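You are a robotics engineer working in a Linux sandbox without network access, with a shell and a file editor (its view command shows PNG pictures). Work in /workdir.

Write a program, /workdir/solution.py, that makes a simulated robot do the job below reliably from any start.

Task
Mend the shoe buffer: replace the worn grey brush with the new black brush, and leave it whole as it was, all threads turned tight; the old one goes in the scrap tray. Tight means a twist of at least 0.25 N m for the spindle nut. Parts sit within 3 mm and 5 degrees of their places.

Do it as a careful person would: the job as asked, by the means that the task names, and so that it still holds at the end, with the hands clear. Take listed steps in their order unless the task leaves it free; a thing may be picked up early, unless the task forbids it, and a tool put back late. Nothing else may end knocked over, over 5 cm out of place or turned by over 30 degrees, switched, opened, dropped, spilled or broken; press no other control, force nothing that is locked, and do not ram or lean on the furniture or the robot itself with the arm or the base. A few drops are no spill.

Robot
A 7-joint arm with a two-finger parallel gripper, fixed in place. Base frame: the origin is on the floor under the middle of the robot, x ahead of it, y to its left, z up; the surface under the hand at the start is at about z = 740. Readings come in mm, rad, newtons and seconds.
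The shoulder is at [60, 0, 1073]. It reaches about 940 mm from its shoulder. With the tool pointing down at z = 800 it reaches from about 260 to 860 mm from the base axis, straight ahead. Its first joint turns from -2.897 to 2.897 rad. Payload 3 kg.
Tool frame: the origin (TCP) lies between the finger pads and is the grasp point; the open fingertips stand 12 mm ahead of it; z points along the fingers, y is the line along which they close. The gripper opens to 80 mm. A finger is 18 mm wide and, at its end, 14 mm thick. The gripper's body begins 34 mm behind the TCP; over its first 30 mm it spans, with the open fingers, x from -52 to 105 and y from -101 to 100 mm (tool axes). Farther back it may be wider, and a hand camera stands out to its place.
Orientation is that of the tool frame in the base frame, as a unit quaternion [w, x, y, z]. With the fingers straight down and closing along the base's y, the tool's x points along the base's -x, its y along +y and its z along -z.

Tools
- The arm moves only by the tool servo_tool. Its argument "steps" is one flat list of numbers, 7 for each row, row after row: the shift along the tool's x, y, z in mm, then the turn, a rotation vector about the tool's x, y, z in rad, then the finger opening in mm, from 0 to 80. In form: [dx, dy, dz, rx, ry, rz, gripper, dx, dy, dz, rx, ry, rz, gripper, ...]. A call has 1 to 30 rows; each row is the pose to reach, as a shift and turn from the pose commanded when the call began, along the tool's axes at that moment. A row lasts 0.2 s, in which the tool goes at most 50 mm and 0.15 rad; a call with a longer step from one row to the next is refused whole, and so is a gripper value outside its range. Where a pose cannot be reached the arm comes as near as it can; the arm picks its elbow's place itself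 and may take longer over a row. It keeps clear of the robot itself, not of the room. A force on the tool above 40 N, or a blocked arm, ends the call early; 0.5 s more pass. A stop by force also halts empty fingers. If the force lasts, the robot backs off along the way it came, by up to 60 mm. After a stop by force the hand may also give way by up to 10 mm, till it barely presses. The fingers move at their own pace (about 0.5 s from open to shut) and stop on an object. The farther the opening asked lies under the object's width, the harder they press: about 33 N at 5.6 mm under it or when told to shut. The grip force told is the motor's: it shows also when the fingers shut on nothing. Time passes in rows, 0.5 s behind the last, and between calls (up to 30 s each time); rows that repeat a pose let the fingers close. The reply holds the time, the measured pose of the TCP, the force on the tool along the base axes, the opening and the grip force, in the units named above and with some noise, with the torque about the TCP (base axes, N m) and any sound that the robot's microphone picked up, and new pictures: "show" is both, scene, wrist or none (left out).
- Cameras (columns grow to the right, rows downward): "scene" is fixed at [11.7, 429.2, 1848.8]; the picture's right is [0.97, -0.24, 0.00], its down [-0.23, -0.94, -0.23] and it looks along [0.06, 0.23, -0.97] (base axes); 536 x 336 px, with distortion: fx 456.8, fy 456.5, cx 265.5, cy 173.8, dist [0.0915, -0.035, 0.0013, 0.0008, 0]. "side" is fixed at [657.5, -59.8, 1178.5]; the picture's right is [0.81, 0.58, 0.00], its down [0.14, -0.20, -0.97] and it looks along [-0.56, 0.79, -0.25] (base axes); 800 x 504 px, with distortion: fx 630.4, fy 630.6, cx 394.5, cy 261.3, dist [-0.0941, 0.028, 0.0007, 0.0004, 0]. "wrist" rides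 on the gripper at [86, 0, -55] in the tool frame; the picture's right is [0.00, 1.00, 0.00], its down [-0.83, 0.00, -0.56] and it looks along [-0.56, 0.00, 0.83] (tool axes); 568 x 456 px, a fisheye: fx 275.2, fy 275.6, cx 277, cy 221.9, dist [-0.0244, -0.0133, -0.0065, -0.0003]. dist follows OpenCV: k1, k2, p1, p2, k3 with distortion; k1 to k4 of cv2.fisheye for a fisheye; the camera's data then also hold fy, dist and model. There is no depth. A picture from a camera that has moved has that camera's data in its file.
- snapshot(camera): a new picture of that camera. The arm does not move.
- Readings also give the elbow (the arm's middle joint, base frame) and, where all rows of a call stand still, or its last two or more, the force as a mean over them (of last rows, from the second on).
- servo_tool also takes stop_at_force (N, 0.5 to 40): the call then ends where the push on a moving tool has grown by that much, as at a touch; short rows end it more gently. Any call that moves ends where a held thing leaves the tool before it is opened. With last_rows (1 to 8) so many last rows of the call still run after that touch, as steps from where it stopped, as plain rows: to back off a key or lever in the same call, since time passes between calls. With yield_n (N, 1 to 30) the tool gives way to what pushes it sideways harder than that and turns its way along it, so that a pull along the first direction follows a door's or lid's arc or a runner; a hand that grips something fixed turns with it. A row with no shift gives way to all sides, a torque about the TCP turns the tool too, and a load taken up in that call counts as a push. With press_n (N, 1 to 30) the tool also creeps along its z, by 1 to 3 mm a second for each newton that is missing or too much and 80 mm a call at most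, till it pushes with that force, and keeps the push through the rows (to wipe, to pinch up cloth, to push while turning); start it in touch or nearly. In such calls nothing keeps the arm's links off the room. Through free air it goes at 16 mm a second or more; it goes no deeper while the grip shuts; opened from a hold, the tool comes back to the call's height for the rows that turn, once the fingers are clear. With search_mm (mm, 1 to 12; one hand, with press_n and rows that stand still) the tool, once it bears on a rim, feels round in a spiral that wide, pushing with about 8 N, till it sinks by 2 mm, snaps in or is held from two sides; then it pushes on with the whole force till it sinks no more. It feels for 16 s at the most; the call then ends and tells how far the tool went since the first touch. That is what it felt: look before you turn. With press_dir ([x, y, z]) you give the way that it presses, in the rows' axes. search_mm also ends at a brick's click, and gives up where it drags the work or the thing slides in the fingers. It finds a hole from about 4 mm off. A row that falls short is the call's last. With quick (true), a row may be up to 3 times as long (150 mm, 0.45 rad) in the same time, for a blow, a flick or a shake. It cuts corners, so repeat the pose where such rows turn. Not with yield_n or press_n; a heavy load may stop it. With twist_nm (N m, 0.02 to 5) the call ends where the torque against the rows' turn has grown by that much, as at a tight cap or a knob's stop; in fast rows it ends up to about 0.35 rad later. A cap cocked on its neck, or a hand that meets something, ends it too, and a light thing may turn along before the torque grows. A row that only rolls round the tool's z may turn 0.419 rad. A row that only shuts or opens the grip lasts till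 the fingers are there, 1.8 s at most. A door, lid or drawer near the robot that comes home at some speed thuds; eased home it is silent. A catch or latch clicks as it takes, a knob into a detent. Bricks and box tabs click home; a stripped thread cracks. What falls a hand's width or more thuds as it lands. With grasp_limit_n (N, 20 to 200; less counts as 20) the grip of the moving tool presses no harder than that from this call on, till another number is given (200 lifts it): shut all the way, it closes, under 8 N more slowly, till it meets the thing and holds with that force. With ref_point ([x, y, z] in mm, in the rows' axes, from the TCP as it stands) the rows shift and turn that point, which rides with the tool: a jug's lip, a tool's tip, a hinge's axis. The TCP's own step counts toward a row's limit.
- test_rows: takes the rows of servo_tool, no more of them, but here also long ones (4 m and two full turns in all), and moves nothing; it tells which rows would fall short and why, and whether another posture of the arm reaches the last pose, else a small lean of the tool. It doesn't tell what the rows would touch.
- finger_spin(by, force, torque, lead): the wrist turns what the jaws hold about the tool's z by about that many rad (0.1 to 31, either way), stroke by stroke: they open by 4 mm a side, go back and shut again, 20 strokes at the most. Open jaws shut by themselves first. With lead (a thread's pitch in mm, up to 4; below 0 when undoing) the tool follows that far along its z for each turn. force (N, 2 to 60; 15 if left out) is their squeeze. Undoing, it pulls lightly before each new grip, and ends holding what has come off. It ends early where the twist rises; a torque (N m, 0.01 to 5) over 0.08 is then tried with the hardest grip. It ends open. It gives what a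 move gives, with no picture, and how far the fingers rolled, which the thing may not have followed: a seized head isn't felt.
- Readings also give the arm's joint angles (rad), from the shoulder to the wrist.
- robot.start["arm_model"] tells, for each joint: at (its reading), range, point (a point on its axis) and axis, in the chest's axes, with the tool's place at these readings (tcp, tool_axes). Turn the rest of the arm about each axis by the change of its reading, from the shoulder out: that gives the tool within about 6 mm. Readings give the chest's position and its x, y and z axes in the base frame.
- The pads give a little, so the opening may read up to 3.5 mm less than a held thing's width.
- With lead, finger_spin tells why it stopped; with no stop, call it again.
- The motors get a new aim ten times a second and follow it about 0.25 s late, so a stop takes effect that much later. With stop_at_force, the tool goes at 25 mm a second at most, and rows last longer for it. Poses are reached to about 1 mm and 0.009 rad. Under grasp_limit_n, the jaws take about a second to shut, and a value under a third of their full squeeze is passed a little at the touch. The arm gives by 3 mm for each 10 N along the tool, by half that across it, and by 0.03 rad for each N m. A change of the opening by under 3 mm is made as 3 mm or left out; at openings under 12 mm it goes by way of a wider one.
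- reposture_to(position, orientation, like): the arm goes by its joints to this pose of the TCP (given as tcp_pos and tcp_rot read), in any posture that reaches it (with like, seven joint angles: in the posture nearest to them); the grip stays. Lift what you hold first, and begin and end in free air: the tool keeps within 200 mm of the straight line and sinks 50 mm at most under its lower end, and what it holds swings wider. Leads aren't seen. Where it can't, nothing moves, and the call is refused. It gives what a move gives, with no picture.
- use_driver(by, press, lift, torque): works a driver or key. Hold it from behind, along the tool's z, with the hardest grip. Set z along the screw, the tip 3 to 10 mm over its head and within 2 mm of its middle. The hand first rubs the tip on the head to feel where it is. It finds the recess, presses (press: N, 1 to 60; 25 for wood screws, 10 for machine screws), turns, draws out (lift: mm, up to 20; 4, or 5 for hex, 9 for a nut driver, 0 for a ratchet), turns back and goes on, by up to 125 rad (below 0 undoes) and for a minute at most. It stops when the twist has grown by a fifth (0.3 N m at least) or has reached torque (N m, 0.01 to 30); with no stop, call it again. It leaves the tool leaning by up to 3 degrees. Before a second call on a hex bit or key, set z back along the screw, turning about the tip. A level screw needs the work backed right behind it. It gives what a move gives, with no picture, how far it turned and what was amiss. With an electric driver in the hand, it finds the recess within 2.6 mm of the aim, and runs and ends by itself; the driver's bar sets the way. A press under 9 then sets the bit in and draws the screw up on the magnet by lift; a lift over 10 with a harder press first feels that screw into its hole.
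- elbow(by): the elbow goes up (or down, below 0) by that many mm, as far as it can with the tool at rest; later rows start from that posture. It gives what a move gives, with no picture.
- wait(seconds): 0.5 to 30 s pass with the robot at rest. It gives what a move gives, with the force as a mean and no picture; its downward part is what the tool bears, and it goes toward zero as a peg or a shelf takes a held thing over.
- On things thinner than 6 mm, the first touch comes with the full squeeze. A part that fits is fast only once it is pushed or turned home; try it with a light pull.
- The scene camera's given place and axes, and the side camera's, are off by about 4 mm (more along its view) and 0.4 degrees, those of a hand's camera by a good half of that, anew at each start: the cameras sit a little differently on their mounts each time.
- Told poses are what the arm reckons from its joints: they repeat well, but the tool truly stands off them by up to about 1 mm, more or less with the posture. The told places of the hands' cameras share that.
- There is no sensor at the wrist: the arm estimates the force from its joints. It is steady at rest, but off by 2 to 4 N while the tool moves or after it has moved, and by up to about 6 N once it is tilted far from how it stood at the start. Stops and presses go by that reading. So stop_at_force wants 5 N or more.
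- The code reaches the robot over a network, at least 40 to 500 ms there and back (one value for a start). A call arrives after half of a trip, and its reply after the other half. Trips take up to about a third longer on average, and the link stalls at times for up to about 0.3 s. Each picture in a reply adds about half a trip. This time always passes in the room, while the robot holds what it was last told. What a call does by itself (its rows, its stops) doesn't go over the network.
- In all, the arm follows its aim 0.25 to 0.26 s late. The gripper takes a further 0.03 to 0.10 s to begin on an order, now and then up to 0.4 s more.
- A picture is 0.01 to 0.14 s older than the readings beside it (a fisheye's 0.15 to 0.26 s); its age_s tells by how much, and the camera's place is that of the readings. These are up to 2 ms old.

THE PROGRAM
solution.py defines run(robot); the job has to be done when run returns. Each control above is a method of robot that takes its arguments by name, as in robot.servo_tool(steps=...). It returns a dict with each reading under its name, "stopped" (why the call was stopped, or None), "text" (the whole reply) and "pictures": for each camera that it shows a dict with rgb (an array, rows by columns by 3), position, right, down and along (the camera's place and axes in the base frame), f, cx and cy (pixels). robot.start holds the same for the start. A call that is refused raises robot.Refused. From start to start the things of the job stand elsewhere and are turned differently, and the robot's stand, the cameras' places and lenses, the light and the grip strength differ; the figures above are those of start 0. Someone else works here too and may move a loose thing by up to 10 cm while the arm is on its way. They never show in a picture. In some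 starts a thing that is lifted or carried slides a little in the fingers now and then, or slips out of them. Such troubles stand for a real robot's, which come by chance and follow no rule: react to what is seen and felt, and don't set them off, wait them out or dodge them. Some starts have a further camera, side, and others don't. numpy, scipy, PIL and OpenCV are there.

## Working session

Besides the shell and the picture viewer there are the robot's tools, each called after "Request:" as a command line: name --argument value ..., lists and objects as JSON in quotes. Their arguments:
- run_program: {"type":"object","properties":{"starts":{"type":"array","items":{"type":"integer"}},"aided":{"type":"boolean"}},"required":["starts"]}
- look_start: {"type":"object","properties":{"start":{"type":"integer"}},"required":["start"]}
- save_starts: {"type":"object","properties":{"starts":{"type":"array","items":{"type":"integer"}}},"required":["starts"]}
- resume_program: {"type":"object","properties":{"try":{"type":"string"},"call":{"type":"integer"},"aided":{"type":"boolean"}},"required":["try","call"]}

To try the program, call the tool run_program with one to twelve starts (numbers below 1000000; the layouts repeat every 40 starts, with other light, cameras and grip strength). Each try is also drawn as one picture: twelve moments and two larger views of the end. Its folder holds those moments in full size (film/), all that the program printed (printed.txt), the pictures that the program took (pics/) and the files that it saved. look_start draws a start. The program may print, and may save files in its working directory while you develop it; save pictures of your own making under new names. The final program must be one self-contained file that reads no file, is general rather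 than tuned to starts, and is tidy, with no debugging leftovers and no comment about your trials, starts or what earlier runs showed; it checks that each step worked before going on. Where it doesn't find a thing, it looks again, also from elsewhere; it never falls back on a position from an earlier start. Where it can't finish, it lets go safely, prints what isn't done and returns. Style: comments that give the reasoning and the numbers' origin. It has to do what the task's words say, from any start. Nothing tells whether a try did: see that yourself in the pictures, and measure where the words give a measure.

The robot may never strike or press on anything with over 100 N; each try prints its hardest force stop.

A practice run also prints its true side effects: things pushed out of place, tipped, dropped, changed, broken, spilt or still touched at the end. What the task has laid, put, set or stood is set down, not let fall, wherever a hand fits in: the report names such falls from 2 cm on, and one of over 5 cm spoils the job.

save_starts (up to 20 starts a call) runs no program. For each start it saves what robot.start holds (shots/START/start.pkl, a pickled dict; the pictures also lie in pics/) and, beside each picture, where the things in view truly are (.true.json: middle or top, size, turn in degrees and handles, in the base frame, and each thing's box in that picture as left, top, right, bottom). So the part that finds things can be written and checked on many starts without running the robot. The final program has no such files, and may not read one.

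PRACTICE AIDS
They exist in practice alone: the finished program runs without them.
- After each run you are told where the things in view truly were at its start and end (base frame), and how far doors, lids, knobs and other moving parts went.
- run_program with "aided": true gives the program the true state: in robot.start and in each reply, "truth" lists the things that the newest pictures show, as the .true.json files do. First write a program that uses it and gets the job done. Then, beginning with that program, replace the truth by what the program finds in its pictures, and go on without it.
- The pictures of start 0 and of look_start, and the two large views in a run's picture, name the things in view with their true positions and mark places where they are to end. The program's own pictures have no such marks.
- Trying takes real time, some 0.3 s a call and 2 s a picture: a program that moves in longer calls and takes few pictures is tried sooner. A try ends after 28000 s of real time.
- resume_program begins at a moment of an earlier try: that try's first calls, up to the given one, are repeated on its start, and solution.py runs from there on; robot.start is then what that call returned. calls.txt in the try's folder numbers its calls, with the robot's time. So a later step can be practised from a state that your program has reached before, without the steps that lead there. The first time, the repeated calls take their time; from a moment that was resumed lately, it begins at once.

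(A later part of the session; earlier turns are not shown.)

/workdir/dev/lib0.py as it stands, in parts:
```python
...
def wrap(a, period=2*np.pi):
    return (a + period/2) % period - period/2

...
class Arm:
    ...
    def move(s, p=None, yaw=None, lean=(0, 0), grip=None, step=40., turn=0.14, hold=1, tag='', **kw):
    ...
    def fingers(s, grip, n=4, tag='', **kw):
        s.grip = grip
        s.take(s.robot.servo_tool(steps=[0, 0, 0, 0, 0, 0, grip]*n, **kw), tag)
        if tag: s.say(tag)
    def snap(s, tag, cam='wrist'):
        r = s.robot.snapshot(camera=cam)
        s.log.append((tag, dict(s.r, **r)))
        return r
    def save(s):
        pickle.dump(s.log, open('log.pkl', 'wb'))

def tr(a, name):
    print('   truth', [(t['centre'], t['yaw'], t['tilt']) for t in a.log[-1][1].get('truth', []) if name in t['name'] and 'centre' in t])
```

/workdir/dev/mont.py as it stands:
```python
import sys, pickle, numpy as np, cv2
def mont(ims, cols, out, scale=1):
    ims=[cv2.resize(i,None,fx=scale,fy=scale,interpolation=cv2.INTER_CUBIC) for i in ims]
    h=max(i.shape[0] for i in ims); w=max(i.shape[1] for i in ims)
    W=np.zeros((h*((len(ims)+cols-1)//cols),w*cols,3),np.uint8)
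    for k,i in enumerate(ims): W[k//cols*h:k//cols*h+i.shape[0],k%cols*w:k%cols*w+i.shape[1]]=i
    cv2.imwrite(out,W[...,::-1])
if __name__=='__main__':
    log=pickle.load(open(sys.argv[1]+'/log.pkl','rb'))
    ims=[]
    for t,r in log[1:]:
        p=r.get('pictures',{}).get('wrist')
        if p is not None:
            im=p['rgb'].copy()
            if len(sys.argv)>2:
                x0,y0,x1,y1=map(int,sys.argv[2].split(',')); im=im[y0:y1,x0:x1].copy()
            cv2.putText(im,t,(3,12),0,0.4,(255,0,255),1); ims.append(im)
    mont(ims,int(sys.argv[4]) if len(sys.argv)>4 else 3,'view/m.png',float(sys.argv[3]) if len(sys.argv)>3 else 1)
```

View /workdir/view/m.png

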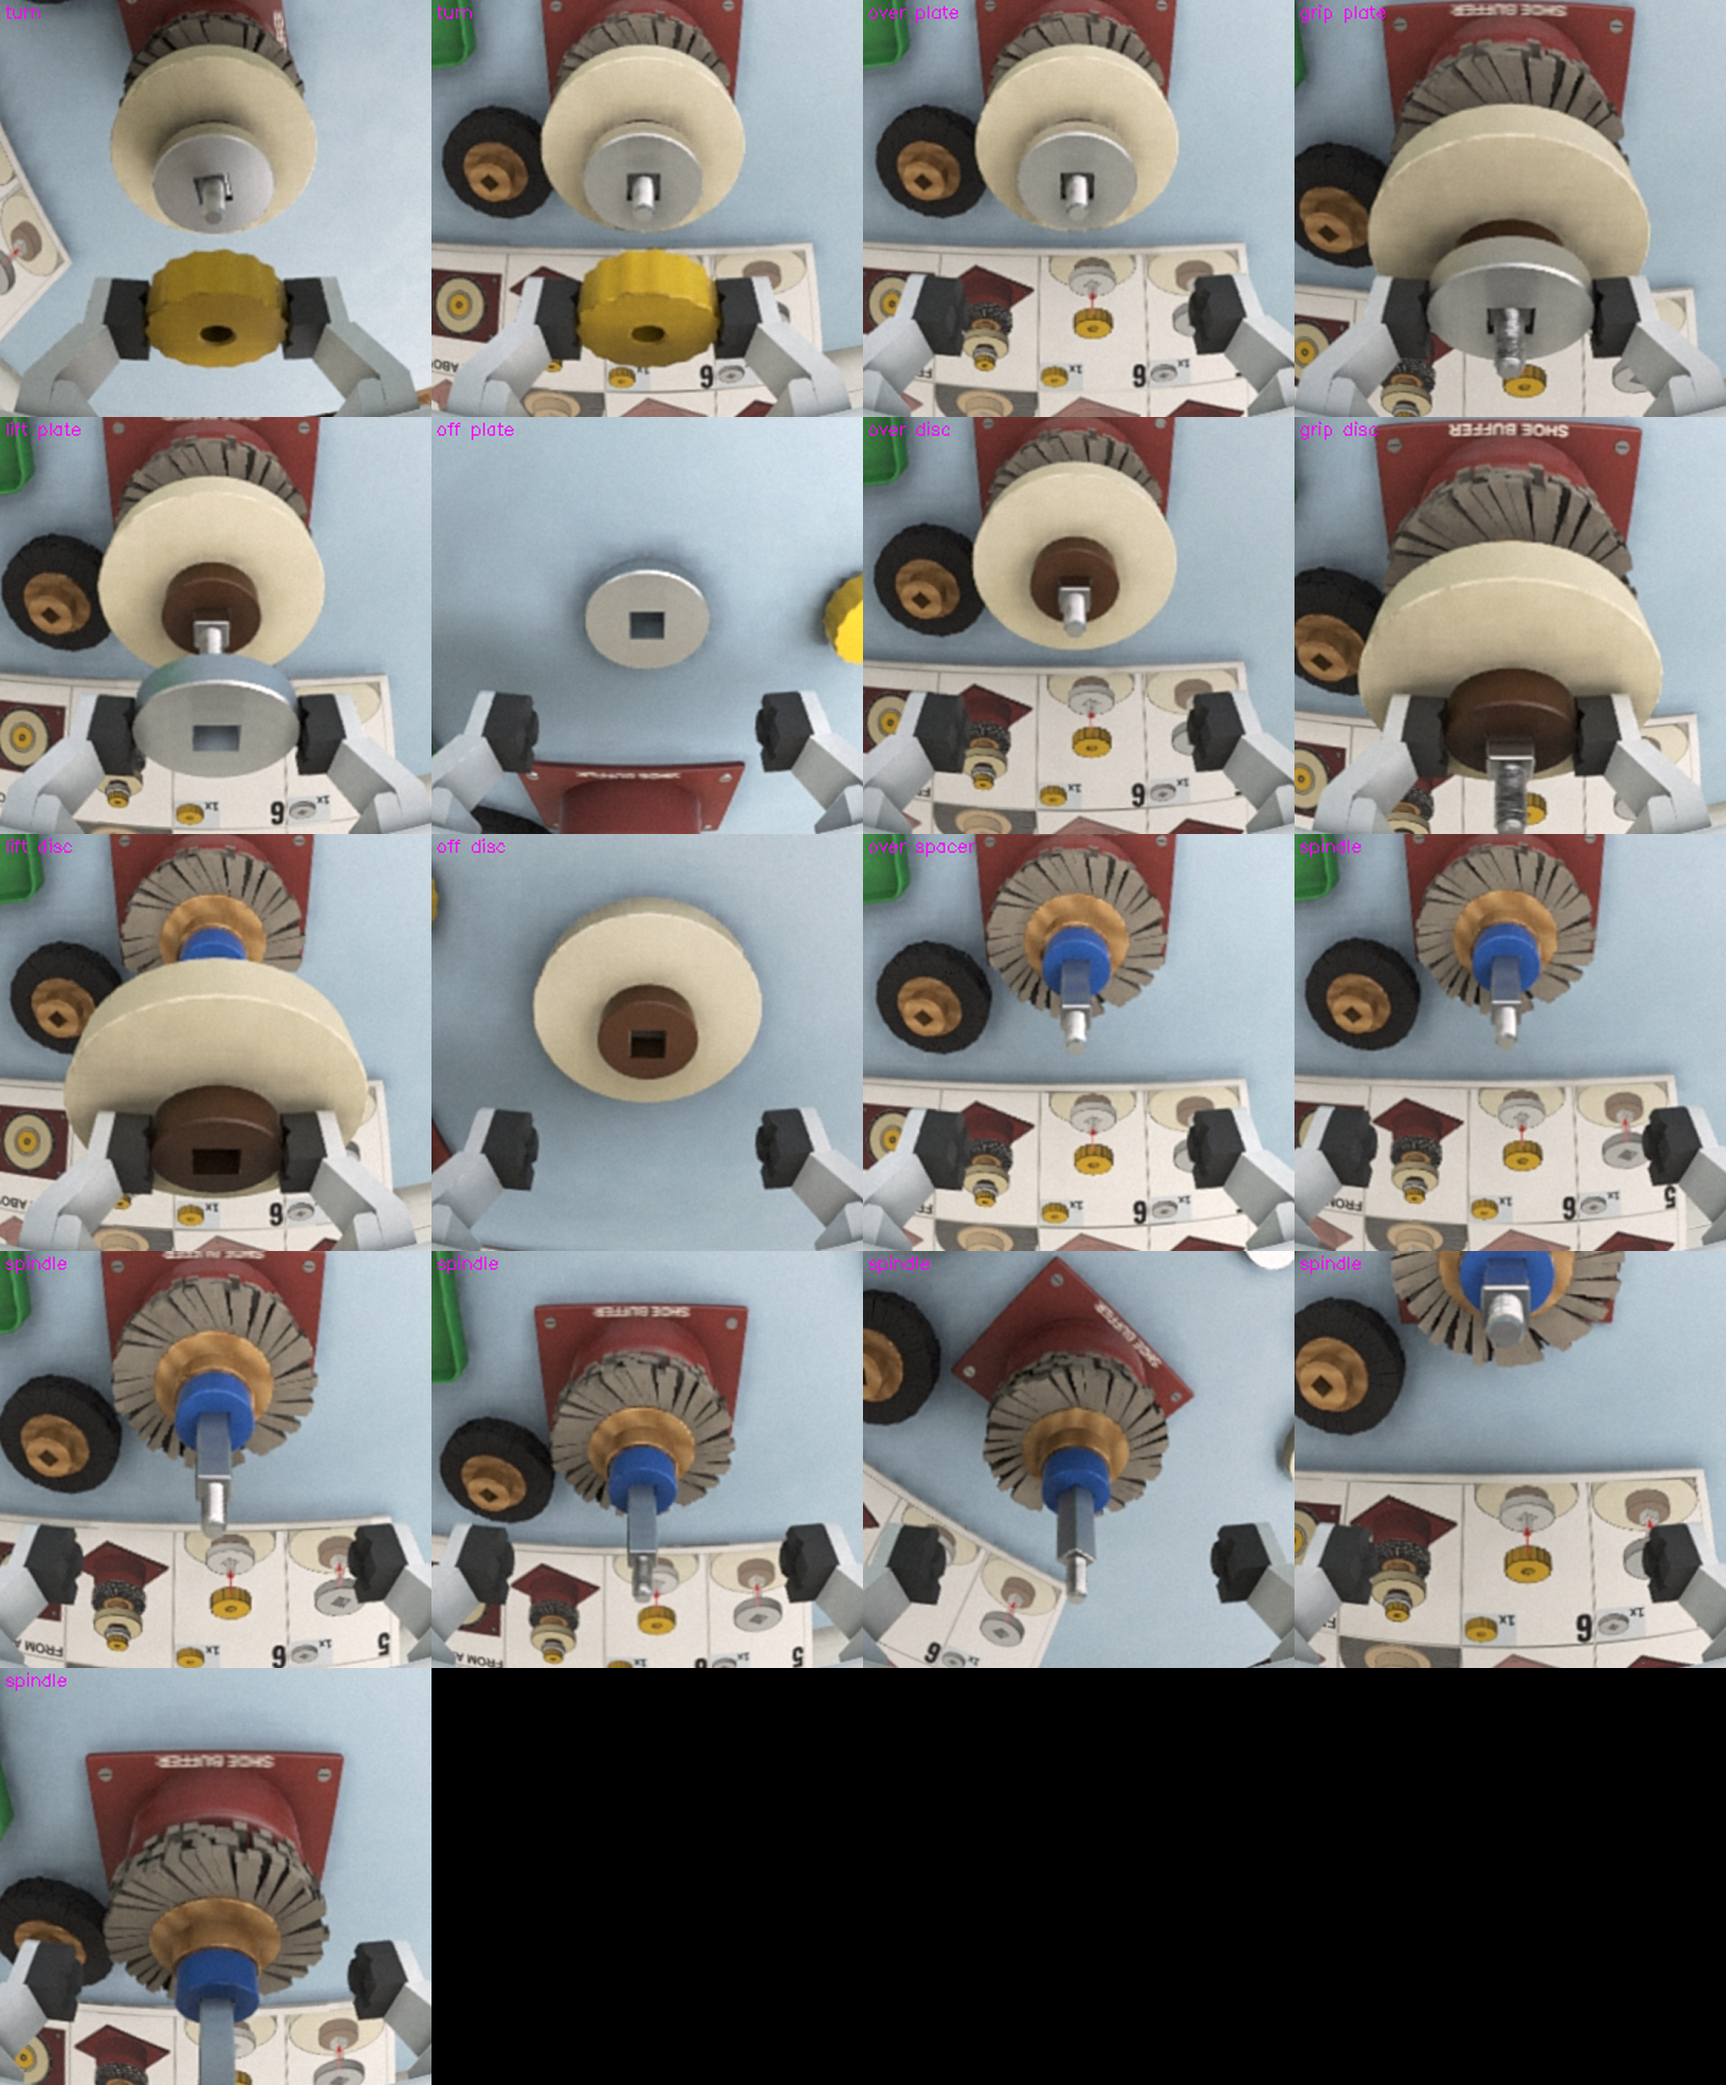

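View /workdir/runs/006_start1/film.png

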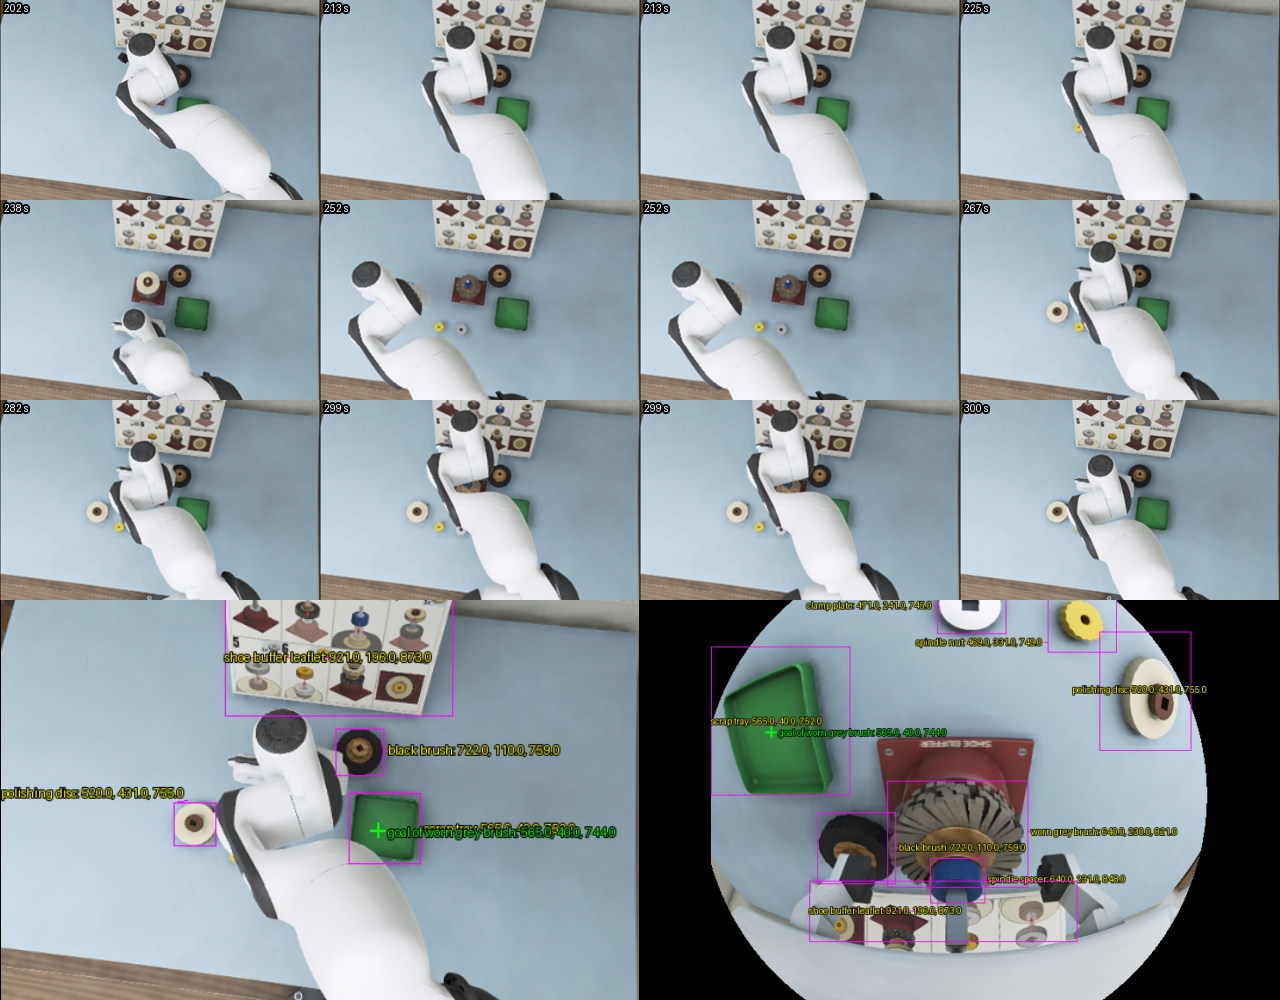

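```bash
cd /workdir; tail -2 runs/006_start1/calls.txt; cat > dev/e4.py <<'EOF'
def run(robot):
    a = Arm(robot); a.grip = 80
    S = np.array([640., 230.])
    try:
        a.move([600, 230, 960], 0)
        for x in [-70, -55, -45, -38, -32, -26, -20, -14, 0, 14, 20, 26, 32, 38, 45, 55, 65, 75, 86, 100, 112]:
            a.move([S[0]+x, S[1], 885], 0, step=15)
            a.move([S[0]+x, S[1], 842], 0, step=3, stop_at_force=6)
            print(x, 'tool x %.1f' % (a.p[0]-S[0]), 'tool z %.1f' % (a.p[2]-912), (a.r['stopped'] or '')[:20], a.r['contact_force'])
            a.move([S[0]+x, S[1], 885], 0, step=15)
        a.move([*S, 1000], 0)
        c = a.snap('side', 'side')['pictures']['side']
        print(c['position'], c['along'])
        for z in (1000,):
            d = np.array([*S, z]) - c['position']
            yaw = np.arctan2(d[1], d[0]) - np.pi/2
            yaw = wrap(yaw, np.pi)
            a.move([*S, z], yaw, tag='profile'); a.snap('side', 'side')
            a.move([*S, z], yaw+np.pi/2 if yaw < 0.5 else yaw - np.pi/2, tag='front'); a.snap('side', 'side')
    finally:
        a.save()
EOF
cat dev/lib0.py dev/e4.py > solution.py
```

```text
74 300.0 s servo_tool
75 300.1 s snapshot
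```

Request:
resume_program --try "006_start1" --call 75 --aided true

```text
start 1: the program ran to its end; ended at 416 s after 70 calls; force stops 10, the hardest at 67 N; side effects: none; picture: runs/007_start1/film.png
truly, at the start (base frame, mm): black brush middle [722.0, 110.0, 759.0], turned 127.0 degrees; polishing disc middle [640.0, 230.0, 871.0], turned -90.0 degrees; clamp plate middle [640.0, 230.0, 891.0], turned -90.0 degrees; spindle nut middle [640.0, 230.0, 905.0], turned -90.0 degrees; worn grey brush middle [640.0, 230.0, 821.0], turned -90.0 degrees; scrap top [565.0, 40.0, 744.0], turned -90.0 degrees
truly, at the end (base frame, mm): black brush middle [722.0, 110.0, 759.0], turned 127.0 degrees; spindle spacer middle [640.0, 231.0, 848.0], turned -90.0 degrees; polishing disc middle [520.0, 431.0, 755.0], turned -90.0 degrees; clamp plate middle [471.0, 241.0, 745.0], turned -90.0 degrees; spindle nut middle [469.0, 331.0, 749.0], turned 73.0 degrees; worn grey brush middle [640.0, 230.0, 821.0], turned -90.0 degrees; scrap top [565.0, 40.0, 744.0], turned -90.0 degrees; scrap tray middle [565.0, 40.0, 752.0], turned -90.0 degrees; shoe buffer leaflet middle [921.0, 196.0, 873.0], turned -90.0 degrees
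-70 tool x -69.7 tool z -69.8  [0.4, -0.3, 0.9]
-55 tool x -54.9 tool z -45.4 stopped in row 9: th [-2.2, -0.2, 1.6]
-45 tool x -44.6 tool z -44.7 stopped in row 9: th [-1.0, -0.3, 1.6]
-38 tool x -37.5 tool z -44.6 stopped in row 9: th [0.3, 0.9, 1.3]
-32 tool x -31.6 tool z -44.9 stopped in row 9: th [-0.5, 0.9, 1.5]
-26 tool x -25.4 tool z -55.0 stopped in row 12: t [1.1, 0.3, -0.3]
-20 tool x -20.9 tool z -40.6 stopped in row 7: th [-2.9, -0.8, -0.1]
-14 tool x -14.1 tool z -33.8 stopped in row 5: th [0.7, 0.2, 0.6]
0 tool x 0.8 tool z -33.7 stopped in row 5: th [-0.7, 0.6, 1.0]
14 tool x 13.9 tool z -34.2 stopped in row 5: th [0.5, 0.6, 1.8]
20 tool x 20.6 tool z -35.8 stopped in row 5: th [1.2, 0.0, 1.1]
26 tool x 25.8 tool z -69.7  [0.0, 0.5, 0.6]
32 tool x 32.4 tool z -69.5  [1.1, -0.3, 0.9]
38 tool x 38.0 tool z -69.8  [-0.7, -0.4, 1.3]
45 tool x 45.4 tool z -69.0  [0.6, 0.0, 1.3]
55 tool x 55.1 tool z -69.8  [0.8, -0.2, 1.2]
65 tool x 65.2 tool z -70.1  [0.6, 0.3, 1.7]
75 tool x 75.1 tool z -61.3 stopped in row 14: t [0.8, 0.1, 1.9]
86 tool x 86.2 tool z -53.7 stopped in row 12: t [0.9, -0.1, 1.6]
100 tool x 100.7 tool z -50.4 stopped in row 11: t [0.4, 0.9, 1.1]
112 tool x 112.1 tool z -68.9  [0.7, 0.5, 1.7]
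[  64.4  732.5 1254.2] [ 0.62 -0.72 -0.32]
profile t 412.9 p [640.1 229.5 999.9] yaw 48.8 z [-1.  2.] F [0.6, 1.2, -0.4] M [0.02, 0.1, 0.01] w 80.0 0.1 
front t 416.2 p [639.4 230.1 999.3] yaw -41.3 z [ 2. -1.] F [0.7, -0.3, 0.5] M [0.28, 0.24, 0.19] w 80.0 0.1
```

```bash
cd /workdir; cat > dev/cam.py <<'EOF'
import numpy as np, cv2
def project(pic, P):
    P=np.asarray(P,float); q=(P-pic['position'])@np.array([pic['right'],pic['down'],pic['along']]).T
    d=pic['dist']
    if pic['model']=='fisheye':
        r=np.hypot(q[...,0],q[...,1]); th=np.arctan2(r,q[...,2]); t2=th*th
        s=th*(1+t2*(d[0]+t2*(d[1]+t2*(d[2]+t2*d[3]))))/np.maximum(r,1e-9); x=q[...,0]*s; y=q[...,1]*s
    else:
        a=q[...,0]/q[...,2]; b=q[...,1]/q[...,2]; r2=a*a+b*b; k=1+r2*(d[0]+r2*(d[1]+r2*d[4]))
        x=a*k+2*d[2]*a*b+d[3]*(r2+2*a*a); y=b*k+d[2]*(r2+2*b*b)+2*d[3]*a*b
    return np.stack([pic['f']*x+pic['cx'],pic['fy']*y+pic['cy']],-1)
def ortho(pic,o,ex,ey,xr,yr,res):
    X,Y=np.meshgrid(np.arange(xr[0],xr[1],res),np.arange(yr[0],yr[1],res))
    uv=project(pic,np.array(o)+X[...,None]*np.array(ex)+Y[...,None]*np.array(ey)).astype(np.float32)
    return cv2.remap(pic['rgb'],uv[...,0],uv[...,1],cv2.INTER_CUBIC)
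EOF
python3 - <<'EOF'
import pickle,sys,cv2,numpy as np
sys.path.insert(0,'dev')
from mont import mont
from cam import *
from scipy.spatial.transform import Rotation as Ro
log=pickle.load(open('runs/007_start1/log.pkl','rb'))
L=[r for t,r in log if t=='side']
ims=[]
for r,ax in ((L[1],0),(L[2],1)):
    q=r['tcp_rot']; R=Ro.from_quat([*q[1:],q[0]]).as_matrix()
    im=ortho(r['pictures']['side'],r['tcp_pos'],R[:,ax],R[:,2],(-130,130),(-260,30),0.33)
    for v in range(-120,130,20):
        cv2.line(im,(int((v+130)/.33),0),(int((v+130)/.33),im.shape[0]),(255,0,0) if v==0 else (0,200,255),1); cv2.putText(im,str(v),(int((v+130)/.33),12),0,.4,(255,0,0))
    for v in range(-260,30,20):
        cv2.line(im,(0,int((v+260)/.33)),(im.shape[1],int((v+260)/.33)),(255,0,0) if v==0 else (0,200,255),1); cv2.putText(im,str(v),(0,int((v+260)/.33)),0,.4,(255,0,0))
    ims.append(im)
mont(ims,2,'view/m.png')
EOF
```

```text
(no output)
```

View /workdir/view/m.png

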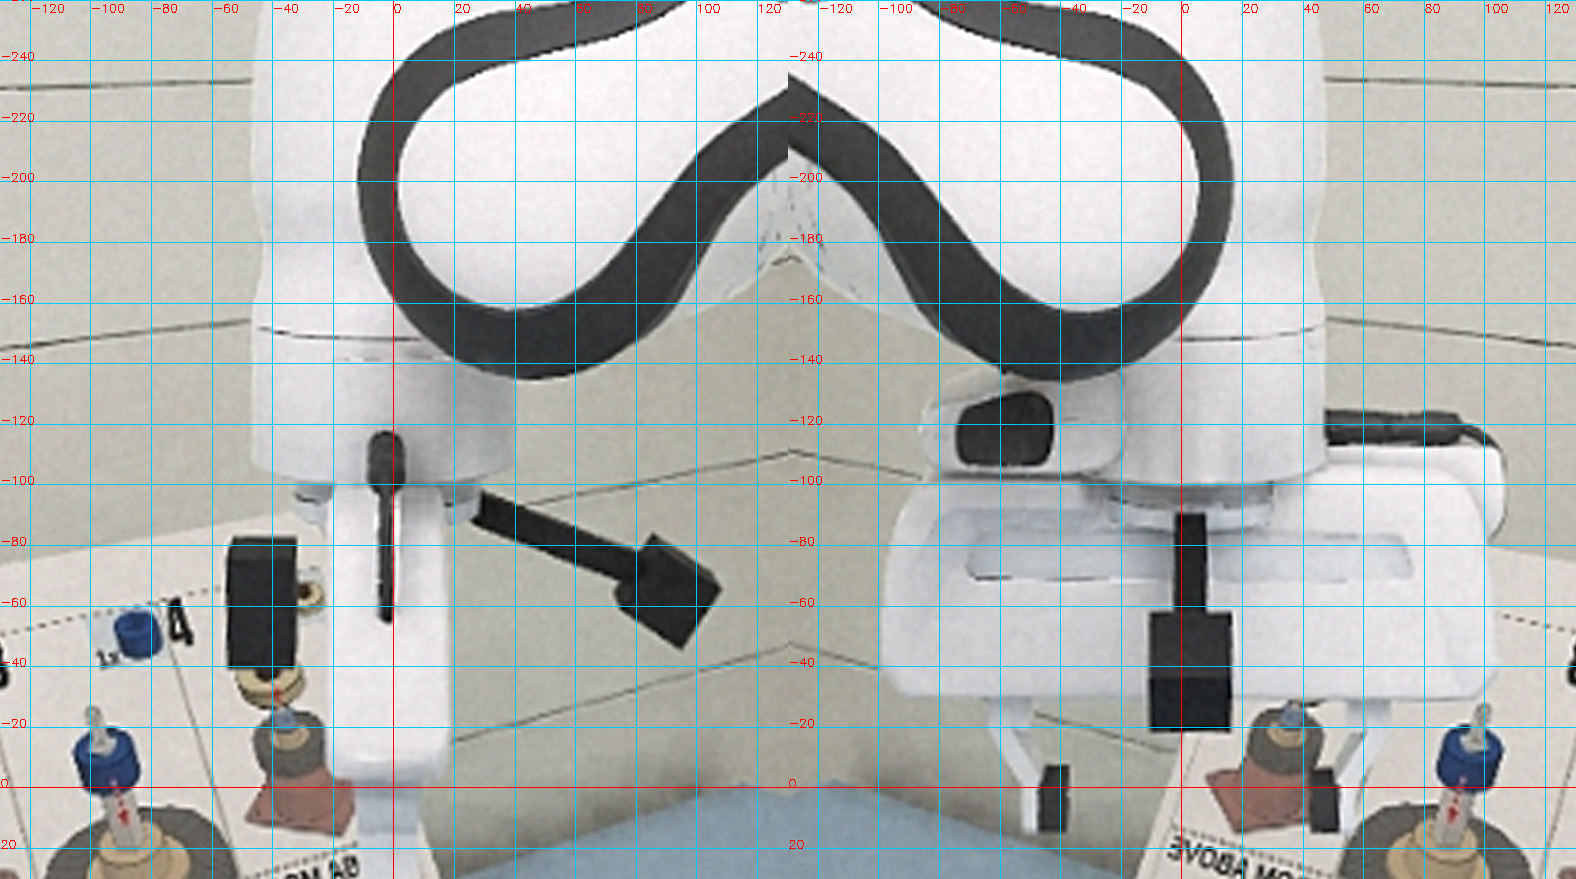

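```bash
cd /workdir; cat > dev/ik.py <<'EOF'
import numpy as np, pickle, json, glob
from scipy.spatial.transform import Rotation as Ro
from scipy.optimize import least_squares
def rot(a,t):
    K=np.array([[0,-a[2],a[1]],[a[2],0,-a[0]],[-a[1],a[0],0]]); return np.eye(3)+np.sin(t)*K+(1-np.cos(t))*K@K
class Kin:
    def __init__(s,start):
        m=start['arm_model']; s.c=np.array(start['chest position']); s.at=np.array(m['at']); s.rng=np.array(m['range'])
        s.pt=np.array(m['point'])+s.c; s.ax=np.array(m['axis']); s.ax/=np.linalg.norm(s.ax,axis=1)[:,None]
        s.tcp=np.array(m['tcp'])+s.c; s.R0=np.array(m['tool_axes']).T
    def fk(s,q):
        R=np.eye(3); t=np.zeros(3); P=[];A=[]
        for i in range(7):
            P.append(R@s.pt[i]+t); A.append(R@s.ax[i])
            Ri=rot(s.ax[i],q[i]-s.at[i]); t=t+R@(s.pt[i]-Ri@s.pt[i]); R=R@Ri
        return R@s.tcp+t,R@s.R0,np.array(P),np.array(A)
    def ik(s,p,R,q0,margin=0.05,it=60):
        q=np.array(q0,float); lo=s.rng[:,0]+margin; hi=s.rng[:,1]-margin
        for k in range(it):
            t,Q,P,A=s.fk(q); e=np.r_[(p-t)/300,Ro.from_matrix(R@Q.T).as_rotvec()]
            if np.abs(e).max()<1e-3: return q,True
            J=np.c_[np.cross(A,t-P)/300,A].T
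            for _ in range(3):
                d=J.T@np.linalg.solve(J@J.T+1e-3*np.eye(6),e)
                b=((q<=lo+1e-9)&(d<0))|((q>=hi-1e-9)&(d>0))
                if not b.any(): break
                J[:,b]=0
            q=np.clip(q+d*min(1,0.4/np.abs(d).max()),lo,hi)
        return q,False
def tilted(az,th):
    z=np.array([np.cos(az)*np.sin(th),np.sin(az)*np.sin(th),-np.cos(th)]); x=np.array([np.cos(az)*np.cos(th),np.sin(az)*np.cos(th),np.sin(th)])
    return np.c_[x,np.cross(z,x),z]
if __name__=='__main__':
    np.set_printoptions(precision=2,suppress=True,linewidth=200)
    K=Kin(pickle.load(open('shots/1/start.pkl','rb')))
    for z in (756,780,842,960):
      print('z',z, 'azimuth offsets -90..90 step 15')
      for r in (450,500,550,600,650,700,750,800,850,880):
        row=''
        for d in range(-90,91,15):
            q=np.array([0,.7,0,1.7,0,0.,-np.pi]); 
            ok=False
            for dd in np.linspace(0,d,5):
                q,ok=K.ik(np.array([60+r,0,z]),tilted(np.radians(dd),np.radians(48)),q)
            P=K.fk(q)[2]
            row+=(' %4d'%(P[3][2]-740) if ok else '    .')
            if d==0: q0=q
        print(r,row,q0)
EOF
python3 dev/ik.py
```

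```text
z 756 azimuth offsets -90..90 step 15
450   372  440  435  410    .    .    .    .    .    .  450    .    . [-0.36  0.38  0.38  2.74  0.17 -0.53 -3.35]
500   350  343  431  418    .    .    .    .    .  448    .    .    . [-0.15  0.45  0.19  2.61  0.16 -0.53 -3.32]
550   390  317  407  415    .    .    .    .    .  417    .    .    . [ 0.02  0.56 -0.05  2.47 -0.13 -0.53 -3.02]
600   374  377  385  400  408    .    .    .  444  379    .    .    . [ 0.11  0.7  -0.14  2.29 -0.15 -0.53 -2.95]
650   276  325  360  384  419    .    .    .  422  332    .    .    . [ 0.11  0.83 -0.15  2.09 -0.15 -0.53 -2.93]
700   275  272  268  318  396  426    .  426  396    .    .    .    . [-0.    0.97  0.    1.88 -0.   -0.53 -3.14]
750   273  272  269  283  352  402  413  402  352    .    .    .    . [-0.    1.07  0.    1.69 -0.   -0.45 -3.14]
800     .  268  269  277  320  365  379  365  318    .    .    .    . [-0.    1.17  0.    1.44 -0.   -0.31 -3.14]
850     .    .    .  266  289  316  329  316    .    .    .    .    . [-0.    1.33  0.    1.11 -0.   -0.14 -3.14]
880     .    .    .    .  256  270  275  268    .    .    .    .    . [-0.    1.49  0.    0.78 -0.    0.03 -3.14]
z 780 azimuth offsets -90..90 step 15
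450   376  421  460  435    .    .    .    .    .    .  469    .    . [-0.14  0.32  0.17  2.76  0.13 -0.53 -3.26]
500   418  450  448  438    .    .    .    .    .  463    .    .    . [-0.03  0.4   0.06  2.64  0.12 -0.53 -3.25]
550   341  331  402  434  451    .    .    .    .  432    .    .    . [-0.04  0.53  0.02  2.48 -0.07 -0.53 -3.08]
600   355  324  327  422  440    .    .    .  463  396    .    .    . [ 0.02  0.65 -0.04  2.31 -0.08 -0.53 -3.05]
650   282  311  350  397  435    .    .    .  441  352    .    .    . [ 0.11  0.78 -0.16  2.13 -0.16 -0.53 -2.93]
700   279  276  274  305  415  446    .  446  415  288    .    .    . [-0.    0.91  0.    1.93 -0.   -0.53 -3.14]
750   279  277  273  301  372  422  433  422  372    .    .    .    . [-0.    1.    0.    1.74 -0.   -0.43 -3.14]
800     .  275  275  296  341  385  400  385  339    .    .    .    . [-0.    1.11  0.    1.49 -0.   -0.3  -3.14]
850     .    .  262  284  310  339  352  339  276    .    .    .    . [-0.    1.26  0.    1.18 -0.   -0.13 -3.14]
880     .    .    .    .  282  298  306  298    .    .    .    .    . [-0.    1.4   0.    0.9  -0.    0.01 -3.14]
z 842 azimuth offsets -90..90 step 15
450   488  457  493  503    .    .    .    .    .  518    .    .    . [-0.21  0.2   0.24  2.82  0.11 -0.53 -3.25]
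500   437  395  458  492  500    .    .    .    .  491    .    .    . [-0.17  0.3   0.2   2.69  0.12 -0.53 -3.27]
550   394  441  401  480  502    .    .    .  525  463    .    .    . [ 0.07  0.4  -0.1   2.55 -0.11 -0.53 -3.03]
600   316  378  429  463  494    .    .    .  507  432    .    .    . [ 0.21  0.53 -0.26  2.38 -0.21 -0.53 -2.89]
650   300  301  320  424  486  511    .  511  486  394    .    .    . [-0.    0.66  0.    2.2  -0.   -0.53 -3.14]
700   294  296  311  353  451  497  506  497  451  346    .    .    . [-0.    0.76  0.    2.03 -0.   -0.48 -3.14]
750   299  302  313  351  419  468  481  468  419    .    .    .    . [-0.    0.85  0.    1.83 -0.   -0.37 -3.14]
800     .  304  316  345  391  433  448  433  389    .    .    .    . [-0.    0.95  0.    1.6  -0.   -0.25 -3.14]
850     .    .  305  331  361  391  404  391  335    .    .    .    . [-0.    1.09  0.    1.31 -0.   -0.1  -3.14]
880     .    .    .  307  335  357  367  357  285    .    .    .    . [-0.    1.21  0.    1.08 -0.    0.01 -3.14]
z 960 azimuth offsets -90..90 step 15
450   357  379  487  548  600  633    .  633  604  517    .    .    . [-0.   -0.08  0.    2.94 -0.   -0.53 -3.14]
500     .    .    .  501  596  629    .  629  596  500    .    .    . [-0.    0.06  0.    2.79  0.   -0.53 -3.14]
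550   348  358  386  450  594  624  630  624  606  566    .    .    . [-0.    0.17  0.    2.64 -0.   -0.51 -3.14]
600   344  357  382  438  538  608  615  608  574  532    .    .    . [-0.    0.27  0.    2.48 -0.   -0.44 -3.14]
650   344  350  377  428  523  587  598  587  523  428    .    .    . [-0.    0.37  0.    2.31 -0.   -0.37 -3.14]
700   359  368  392  442  513  563  577  563  513  417    .    .    . [-0.    0.47  0.    2.12 -0.   -0.29 -3.14]
750   368  381  405  445  496  537  552  537  496  372    .    .    . [-0.    0.58  0.    1.92 -0.   -0.2  -3.14]
800     .  378  405  437  475  507  520  507  462    .    .    .    . [-0.    0.7   0.    1.7  -0.   -0.1  -3.14]
850     .    .  381  415  444  469  479  469  416    .    .    .    . [-0.    0.85  0.    1.43 -0.    0.03 -3.14]
880     .    .    .  387  417  438  446  438  378    .    .    .    . [-0.    0.96  0.    1.23 -0.    0.12 -3.14]
```

```bash
cd /workdir; cat > dev/e5.py <<'EOF'
TH = np.radians(45)
def tl(a, p, psi, **kw):
    psi = np.radians(psi); u = np.array([np.cos(psi), np.sin(psi)])
    return a.move([p[0]-2*u[0], p[1]-2*u[1], p[2]], psi+np.pi, TH*u, **kw)
def run(robot):
    a = Arm(robot); a.grip = 60
    S = np.array([640., 230.])
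    try:
        a.move([*S, 1000], 0, tag='up')
        r = robot.test_rows(steps=[0,0,100,0,0,0,60, -400,0,100,0,0,0,60]); print(r)
        a.move([*S, 1000], np.radians(170), tag='wound'); print(a.r['joint angles'], a.r['elbow'])
        tl(a, [*S, 960], -10, tag='tilted', show='wrist'); print(a.r['joint angles'], a.r['elbow'])
        tl(a, [*S, 900], -10, tag='tilted', show='wrist', step=15); print(a.r['joint angles'], a.r['elbow'])
        tl(a, [*S, 856.5], -10, tag='at spacer', show='wrist', step=5, stop_at_force=8); print(a.r['joint angles'], a.r['elbow'])
        a.fingers(0, tag='grip spacer', show='wrist'); tr(a, 'spacer')
        tl(a, [*S, 945], -10, tag='lift spacer', show='wrist', step=5, stop_at_force=12); tr(a, 'spacer')
        P = (690, 440)
        tl(a, [*P, 945], -10); tl(a, [*P, 768], -10, tag='above', show='wrist'); print(a.r['joint angles'], a.r['elbow'])
        tl(a, [*P, 750], -10, tag='down', step=2, stop_at_force=6)
        a.fingers(60, tag='open', show='wrist'); tr(a, 'spacer')
        tl(a, [*P, 800], -10, tag='off', show='wrist'); tl(a, [*P, 960], -10)
        tl(a, [*S, 960], -10, tag='over', show='wrist')
        tl(a, [*S, 900], -10, tag='tilted', show='wrist', step=15)
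        tl(a, [*S, 842], -10, tag='at brush', show='wrist', step=5, stop_at_force=8); print(a.r['joint angles'], a.r['elbow'])
        a.snap('side', 'side')
        a.fingers(0, tag='grip brush', show='wrist'); tr(a, 'grey')
        tl(a, [*S, 968], -10, tag='lift brush', show='wrist', step=5, stop_at_force=12); tr(a, 'grey')
        a.snap('side', 'side')
    finally:
        a.save()
EOF
cat dev/lib0.py dev/e5.py > solution.py
```

```text
(no output)
```

Request:
resume_program --try "007_start1" --call 145 --aided true

```text
start 1: the program ran to its end; ended at 463 s after 23 calls; force stops 0; side effects: sb worn is still touched; picture: runs/008_start1/film.png
truly, at the start (base frame, mm): black brush middle [722.0, 110.0, 759.0], turned 127.0 degrees; polishing disc middle [640.0, 230.0, 871.0], turned -90.0 degrees; clamp plate middle [640.0, 230.0, 891.0], turned -90.0 degrees; spindle nut middle [640.0, 230.0, 905.0], turned -90.0 degrees; worn grey brush middle [640.0, 230.0, 821.0], turned -90.0 degrees; scrap top [565.0, 40.0, 744.0], turned -90.0 degrees
truly, at the end (base frame, mm): black brush middle [722.0, 110.0, 759.0], turned 127.0 degrees; spindle spacer middle [689.0, 441.0, 748.0], turned -91.0 degrees; polishing disc middle [520.0, 431.0, 755.0], turned -90.0 degrees; clamp plate middle [471.0, 241.0, 745.0], turned -90.0 degrees; spindle nut middle [469.0, 331.0, 749.0], turned 73.0 degrees; worn grey brush middle [640.0, 231.0, 947.0], turned -90.0 degrees; scrap top [565.0, 40.0, 744.0], turned -90.0 degrees; scrap tray middle [565.0, 40.0, 752.0], turned -90.0 degrees; shoe buffer leaflet middle [921.0, 196.0, 873.0], turned -90.0 degrees
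]}], 'pictures': {}}
wound t 424.4 p [640.1 230.4 999.6] yaw 169.9 z [ 2. -2.] F [0.6, -0.1, 0.2] M [0.22, 0.04, 0.27] w 60.1 0.2 
[-0.063, 0.33, 0.483, 1.861, -0.183, 0.993, -2.466] [234.0, 26.9, 1348.0]
tilted t 426.4 p [637.6 230.6 960.2] yaw 170.0 z [ 766. -135.] F [-0.7, -0.8, -0.4] M [0.22, -0.03, 0.28] w 60.1 0.0 
[0.234, 0.244, 0.143, 2.173, -1.527, 0.4, -1.234] [209.0, 48.0, 1359.9]
tilted t 428.2 p [638.3 230.3 900. ] yaw 169.8 z [ 773. -135.] F [-1.2, -1.8, 0.9] M [0.4, -0.29, 0.4] w 60.1 0.0 
[0.255, 0.374, 0.126, 2.129, -1.745, 0.415, -1.004] [243.0, 58.0, 1337.0]
at spacer t 430.8 p [638.6 230.1 856.6] yaw 170.3 z [ 773. -135.] F [-2.0, -1.4, 0.1] M [0.27, -0.25, 0.18] w 60.1 0.0 
[0.264, 0.471, 0.122, 2.089, -1.874, 0.438, -0.876] [266.1, 66.1, 1317.1]
grip spacer t 432.5 p [638.6 230.  856.6] yaw 170.3 z [ 773. -135.] F [-2.2, -1.6, -0.1] M [0.31, -0.28, 0.18] w 30.9 31.6 
   truth [([640.0, 231.0, 848.0], -90.0, 0)]
lift spacer t 436.9 p [637.8 230.7 945. ] yaw 169.8 z [ 775. -141.] F [-1.1, -1.7, -1.5] M [0.55, -0.16, 0.42] w 30.9 31.6 
   truth [([639.0, 231.0, 936.0], -91.0, 0)]
above t 440.7 p [688.3 441.  767.9] yaw 169.8 z [ 773. -135.] F [-2.1, -2.1, -0.6] M [0.41, -0.12, 0.29] w 30.9 31.6 
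[0.55, 1.009, 0.15, 1.417, -1.485, 0.637, -1.129] [319.1, 172.9, 1173.0]
down t 442.9 p [687.7 440.7 759.6] yaw 169.8 z [ 775. -133.] F [-1.6, -1.0, 0.5] M [0.22, 0.05, 0.26] w 30.9 31.7 stopped in row 8: the force on the tool 
open t 444.5 p [687.7 440.7 759.6] yaw 169.8 z [ 775. -133.] F [-1.5, -1.0, -0.2] M [0.22, 0.06, 0.28] w 59.9 0.1 
   truth [([689.0, 441.0, 748.0], -91.0, 0)]
off t 445.8 p [688.2 441.3 799.7] yaw 170.2 z [ 768. -138.] F [-1.1, -2.2, -0.6] M [0.34, -0.05, 0.37] w 59.9 0.1 
over t 449.6 p [637.  230.4 958.7] yaw 169.9 z [ 777. -138.] F [-1.7, -1.1, -0.9] M [0.14, -0.15, 0.18] w 59.9 0.0 
tilted t 451.3 p [638.6 230.7 899.9] yaw 169.8 z [ 776. -141.] F [-1.2, -1.8, -0.1] M [0.32, -0.09, 0.31] w 59.9 0.0 
at brush t 454.5 p [638.  230.3 842.3] yaw 170.2 z [ 776. -126.] F [-1.4, -0.9, 0.0] M [0.44, -0.15, 0.27] w 59.9 0.0 
[0.297, 0.503, 0.086, 2.073, -1.918, 0.426, -0.815] [272.0, 72.0, 1310.0]
grip brush t 456.3 p [637.6 230.  842.3] yaw 170.1 z [ 776. -129.] F [-1.4, -0.7, -0.7] M [0.28, -0.29, 0.07] w 35.2 31.8 
   truth [([640.0, 231.0, 821.0], -90.0, 0)]
lift brush t 463.1 p [638.3 230.2 968.2] yaw 170.2 z [ 780. -137.] F [-1.9, -1.2, -2.5] M [0.27, -0.28, 0.24] w 35.2 32.0 
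   truth [([640.0, 231.0, 947.0], -90.0, 1)]
```

```bash
cd /workdir; head -c 1200 runs/008_start1/printed.txt | cut -c1-900; python3 - <<'EOF'
import pickle,sys,cv2
sys.path.insert(0,'dev')
from mont import mont
log=pickle.load(open('runs/008_start1/log.pkl','rb'))
ims=[]
for t,r in log[1:]:
    p=r.get('pictures',{}).get('wrist')
    if p is not None:
        im=p['rgb'][130:430,130:430].copy(); cv2.putText(im,t,(3,12),0,0.4,(255,0,255),1); ims.append(im)
    if t=='down': print(r['text'])
ims=ims[1:]
mont(ims,4,'view/m.png',1.4)
S=[r['pictures']['side']['rgb'] for t,r in log if t=='side']
mont(S,2,'view/m2.png',1)
EOF
```

```text
up t 418.3 p [ 640.1  229.7 1000.1] yaw 0.2 z [-2. -2.] F [0.2, -0.5, 0.3] M [0.12, 0.2, 0.02] w 60.1 0.0 
{'stopped': None, 'text': 'would fall short: row 2 (row 2: the arm is stretched; short by 208.0 mm and 0.0 rad; no clear posture reaches the last pose from here)', 'would fall short': 'row 2 (row 2: the arm is stretched; short by 208.0 mm and 0.0 rad; no clear posture reaches the last pose from here)', 'truth': [{'name': 'black brush', 'centre': [722.0, 110.0, 759.0], 'size': [100.0, 100.0, 38.0], 'yaw': 127.0, 'tilt': 0, 'foot_top_z': [740.0, 778.0]}, {'name': 'spindle spacer', 'centre': [640.0, 231.0, 848.0], 'size': [32.0, 32.0, 16.0], 'yaw': -90.0, 'tilt': 0, 'foot_top_z': [840.0, 856.0]}, {'name': 'polishing disc', 'centre': [520.0, 431.0, 755.0], 'size': [88.0, 88.0, 30.0], 'yaw': -90.0, 'tilt': 0, 'foot_top_z': [740.0, 770.0]}, {'name': 'clamp plate', 'centre': [471.0, 241.0, 745.0], 'size': [46.0, 46.0, 10.0], 'yaw': -90.0, 'tilt': 0, 'foot_top_z': [740.0, 750.0]}, {'name': 'spin
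clock: 442.9
tcp_pos: [687.7, 440.7, 759.6]
tcp_rot: [0.031, 0.92, -0.082, 0.382]
contact_force: [-1.6, -1.0, 0.5]
moment: [0.22, 0.05, 0.26]
gripper_width: 30.9
gripper_force: 31.7
joint angles: [0.555, 1.026, 0.143, 1.405, -1.491, 0.634, -1.121]
elbow: [320.0, 174.8, 1167.1]
joints allow a turn about the tool's z of: [3.142, -2.443]
chest position: [-0.2, -0.0, 1073.1]
chest axes: [[1.0, 0.0, 0.0], [0.0, 1.0, 0.0], [0.0, 0.0, 1.0]]
stops so far: 10, the hardest at 67 N
stopped in row 8: the force on the tool changed by as much as was asked; the commanded pose now lies on the row's line, as far along as the tool got
```

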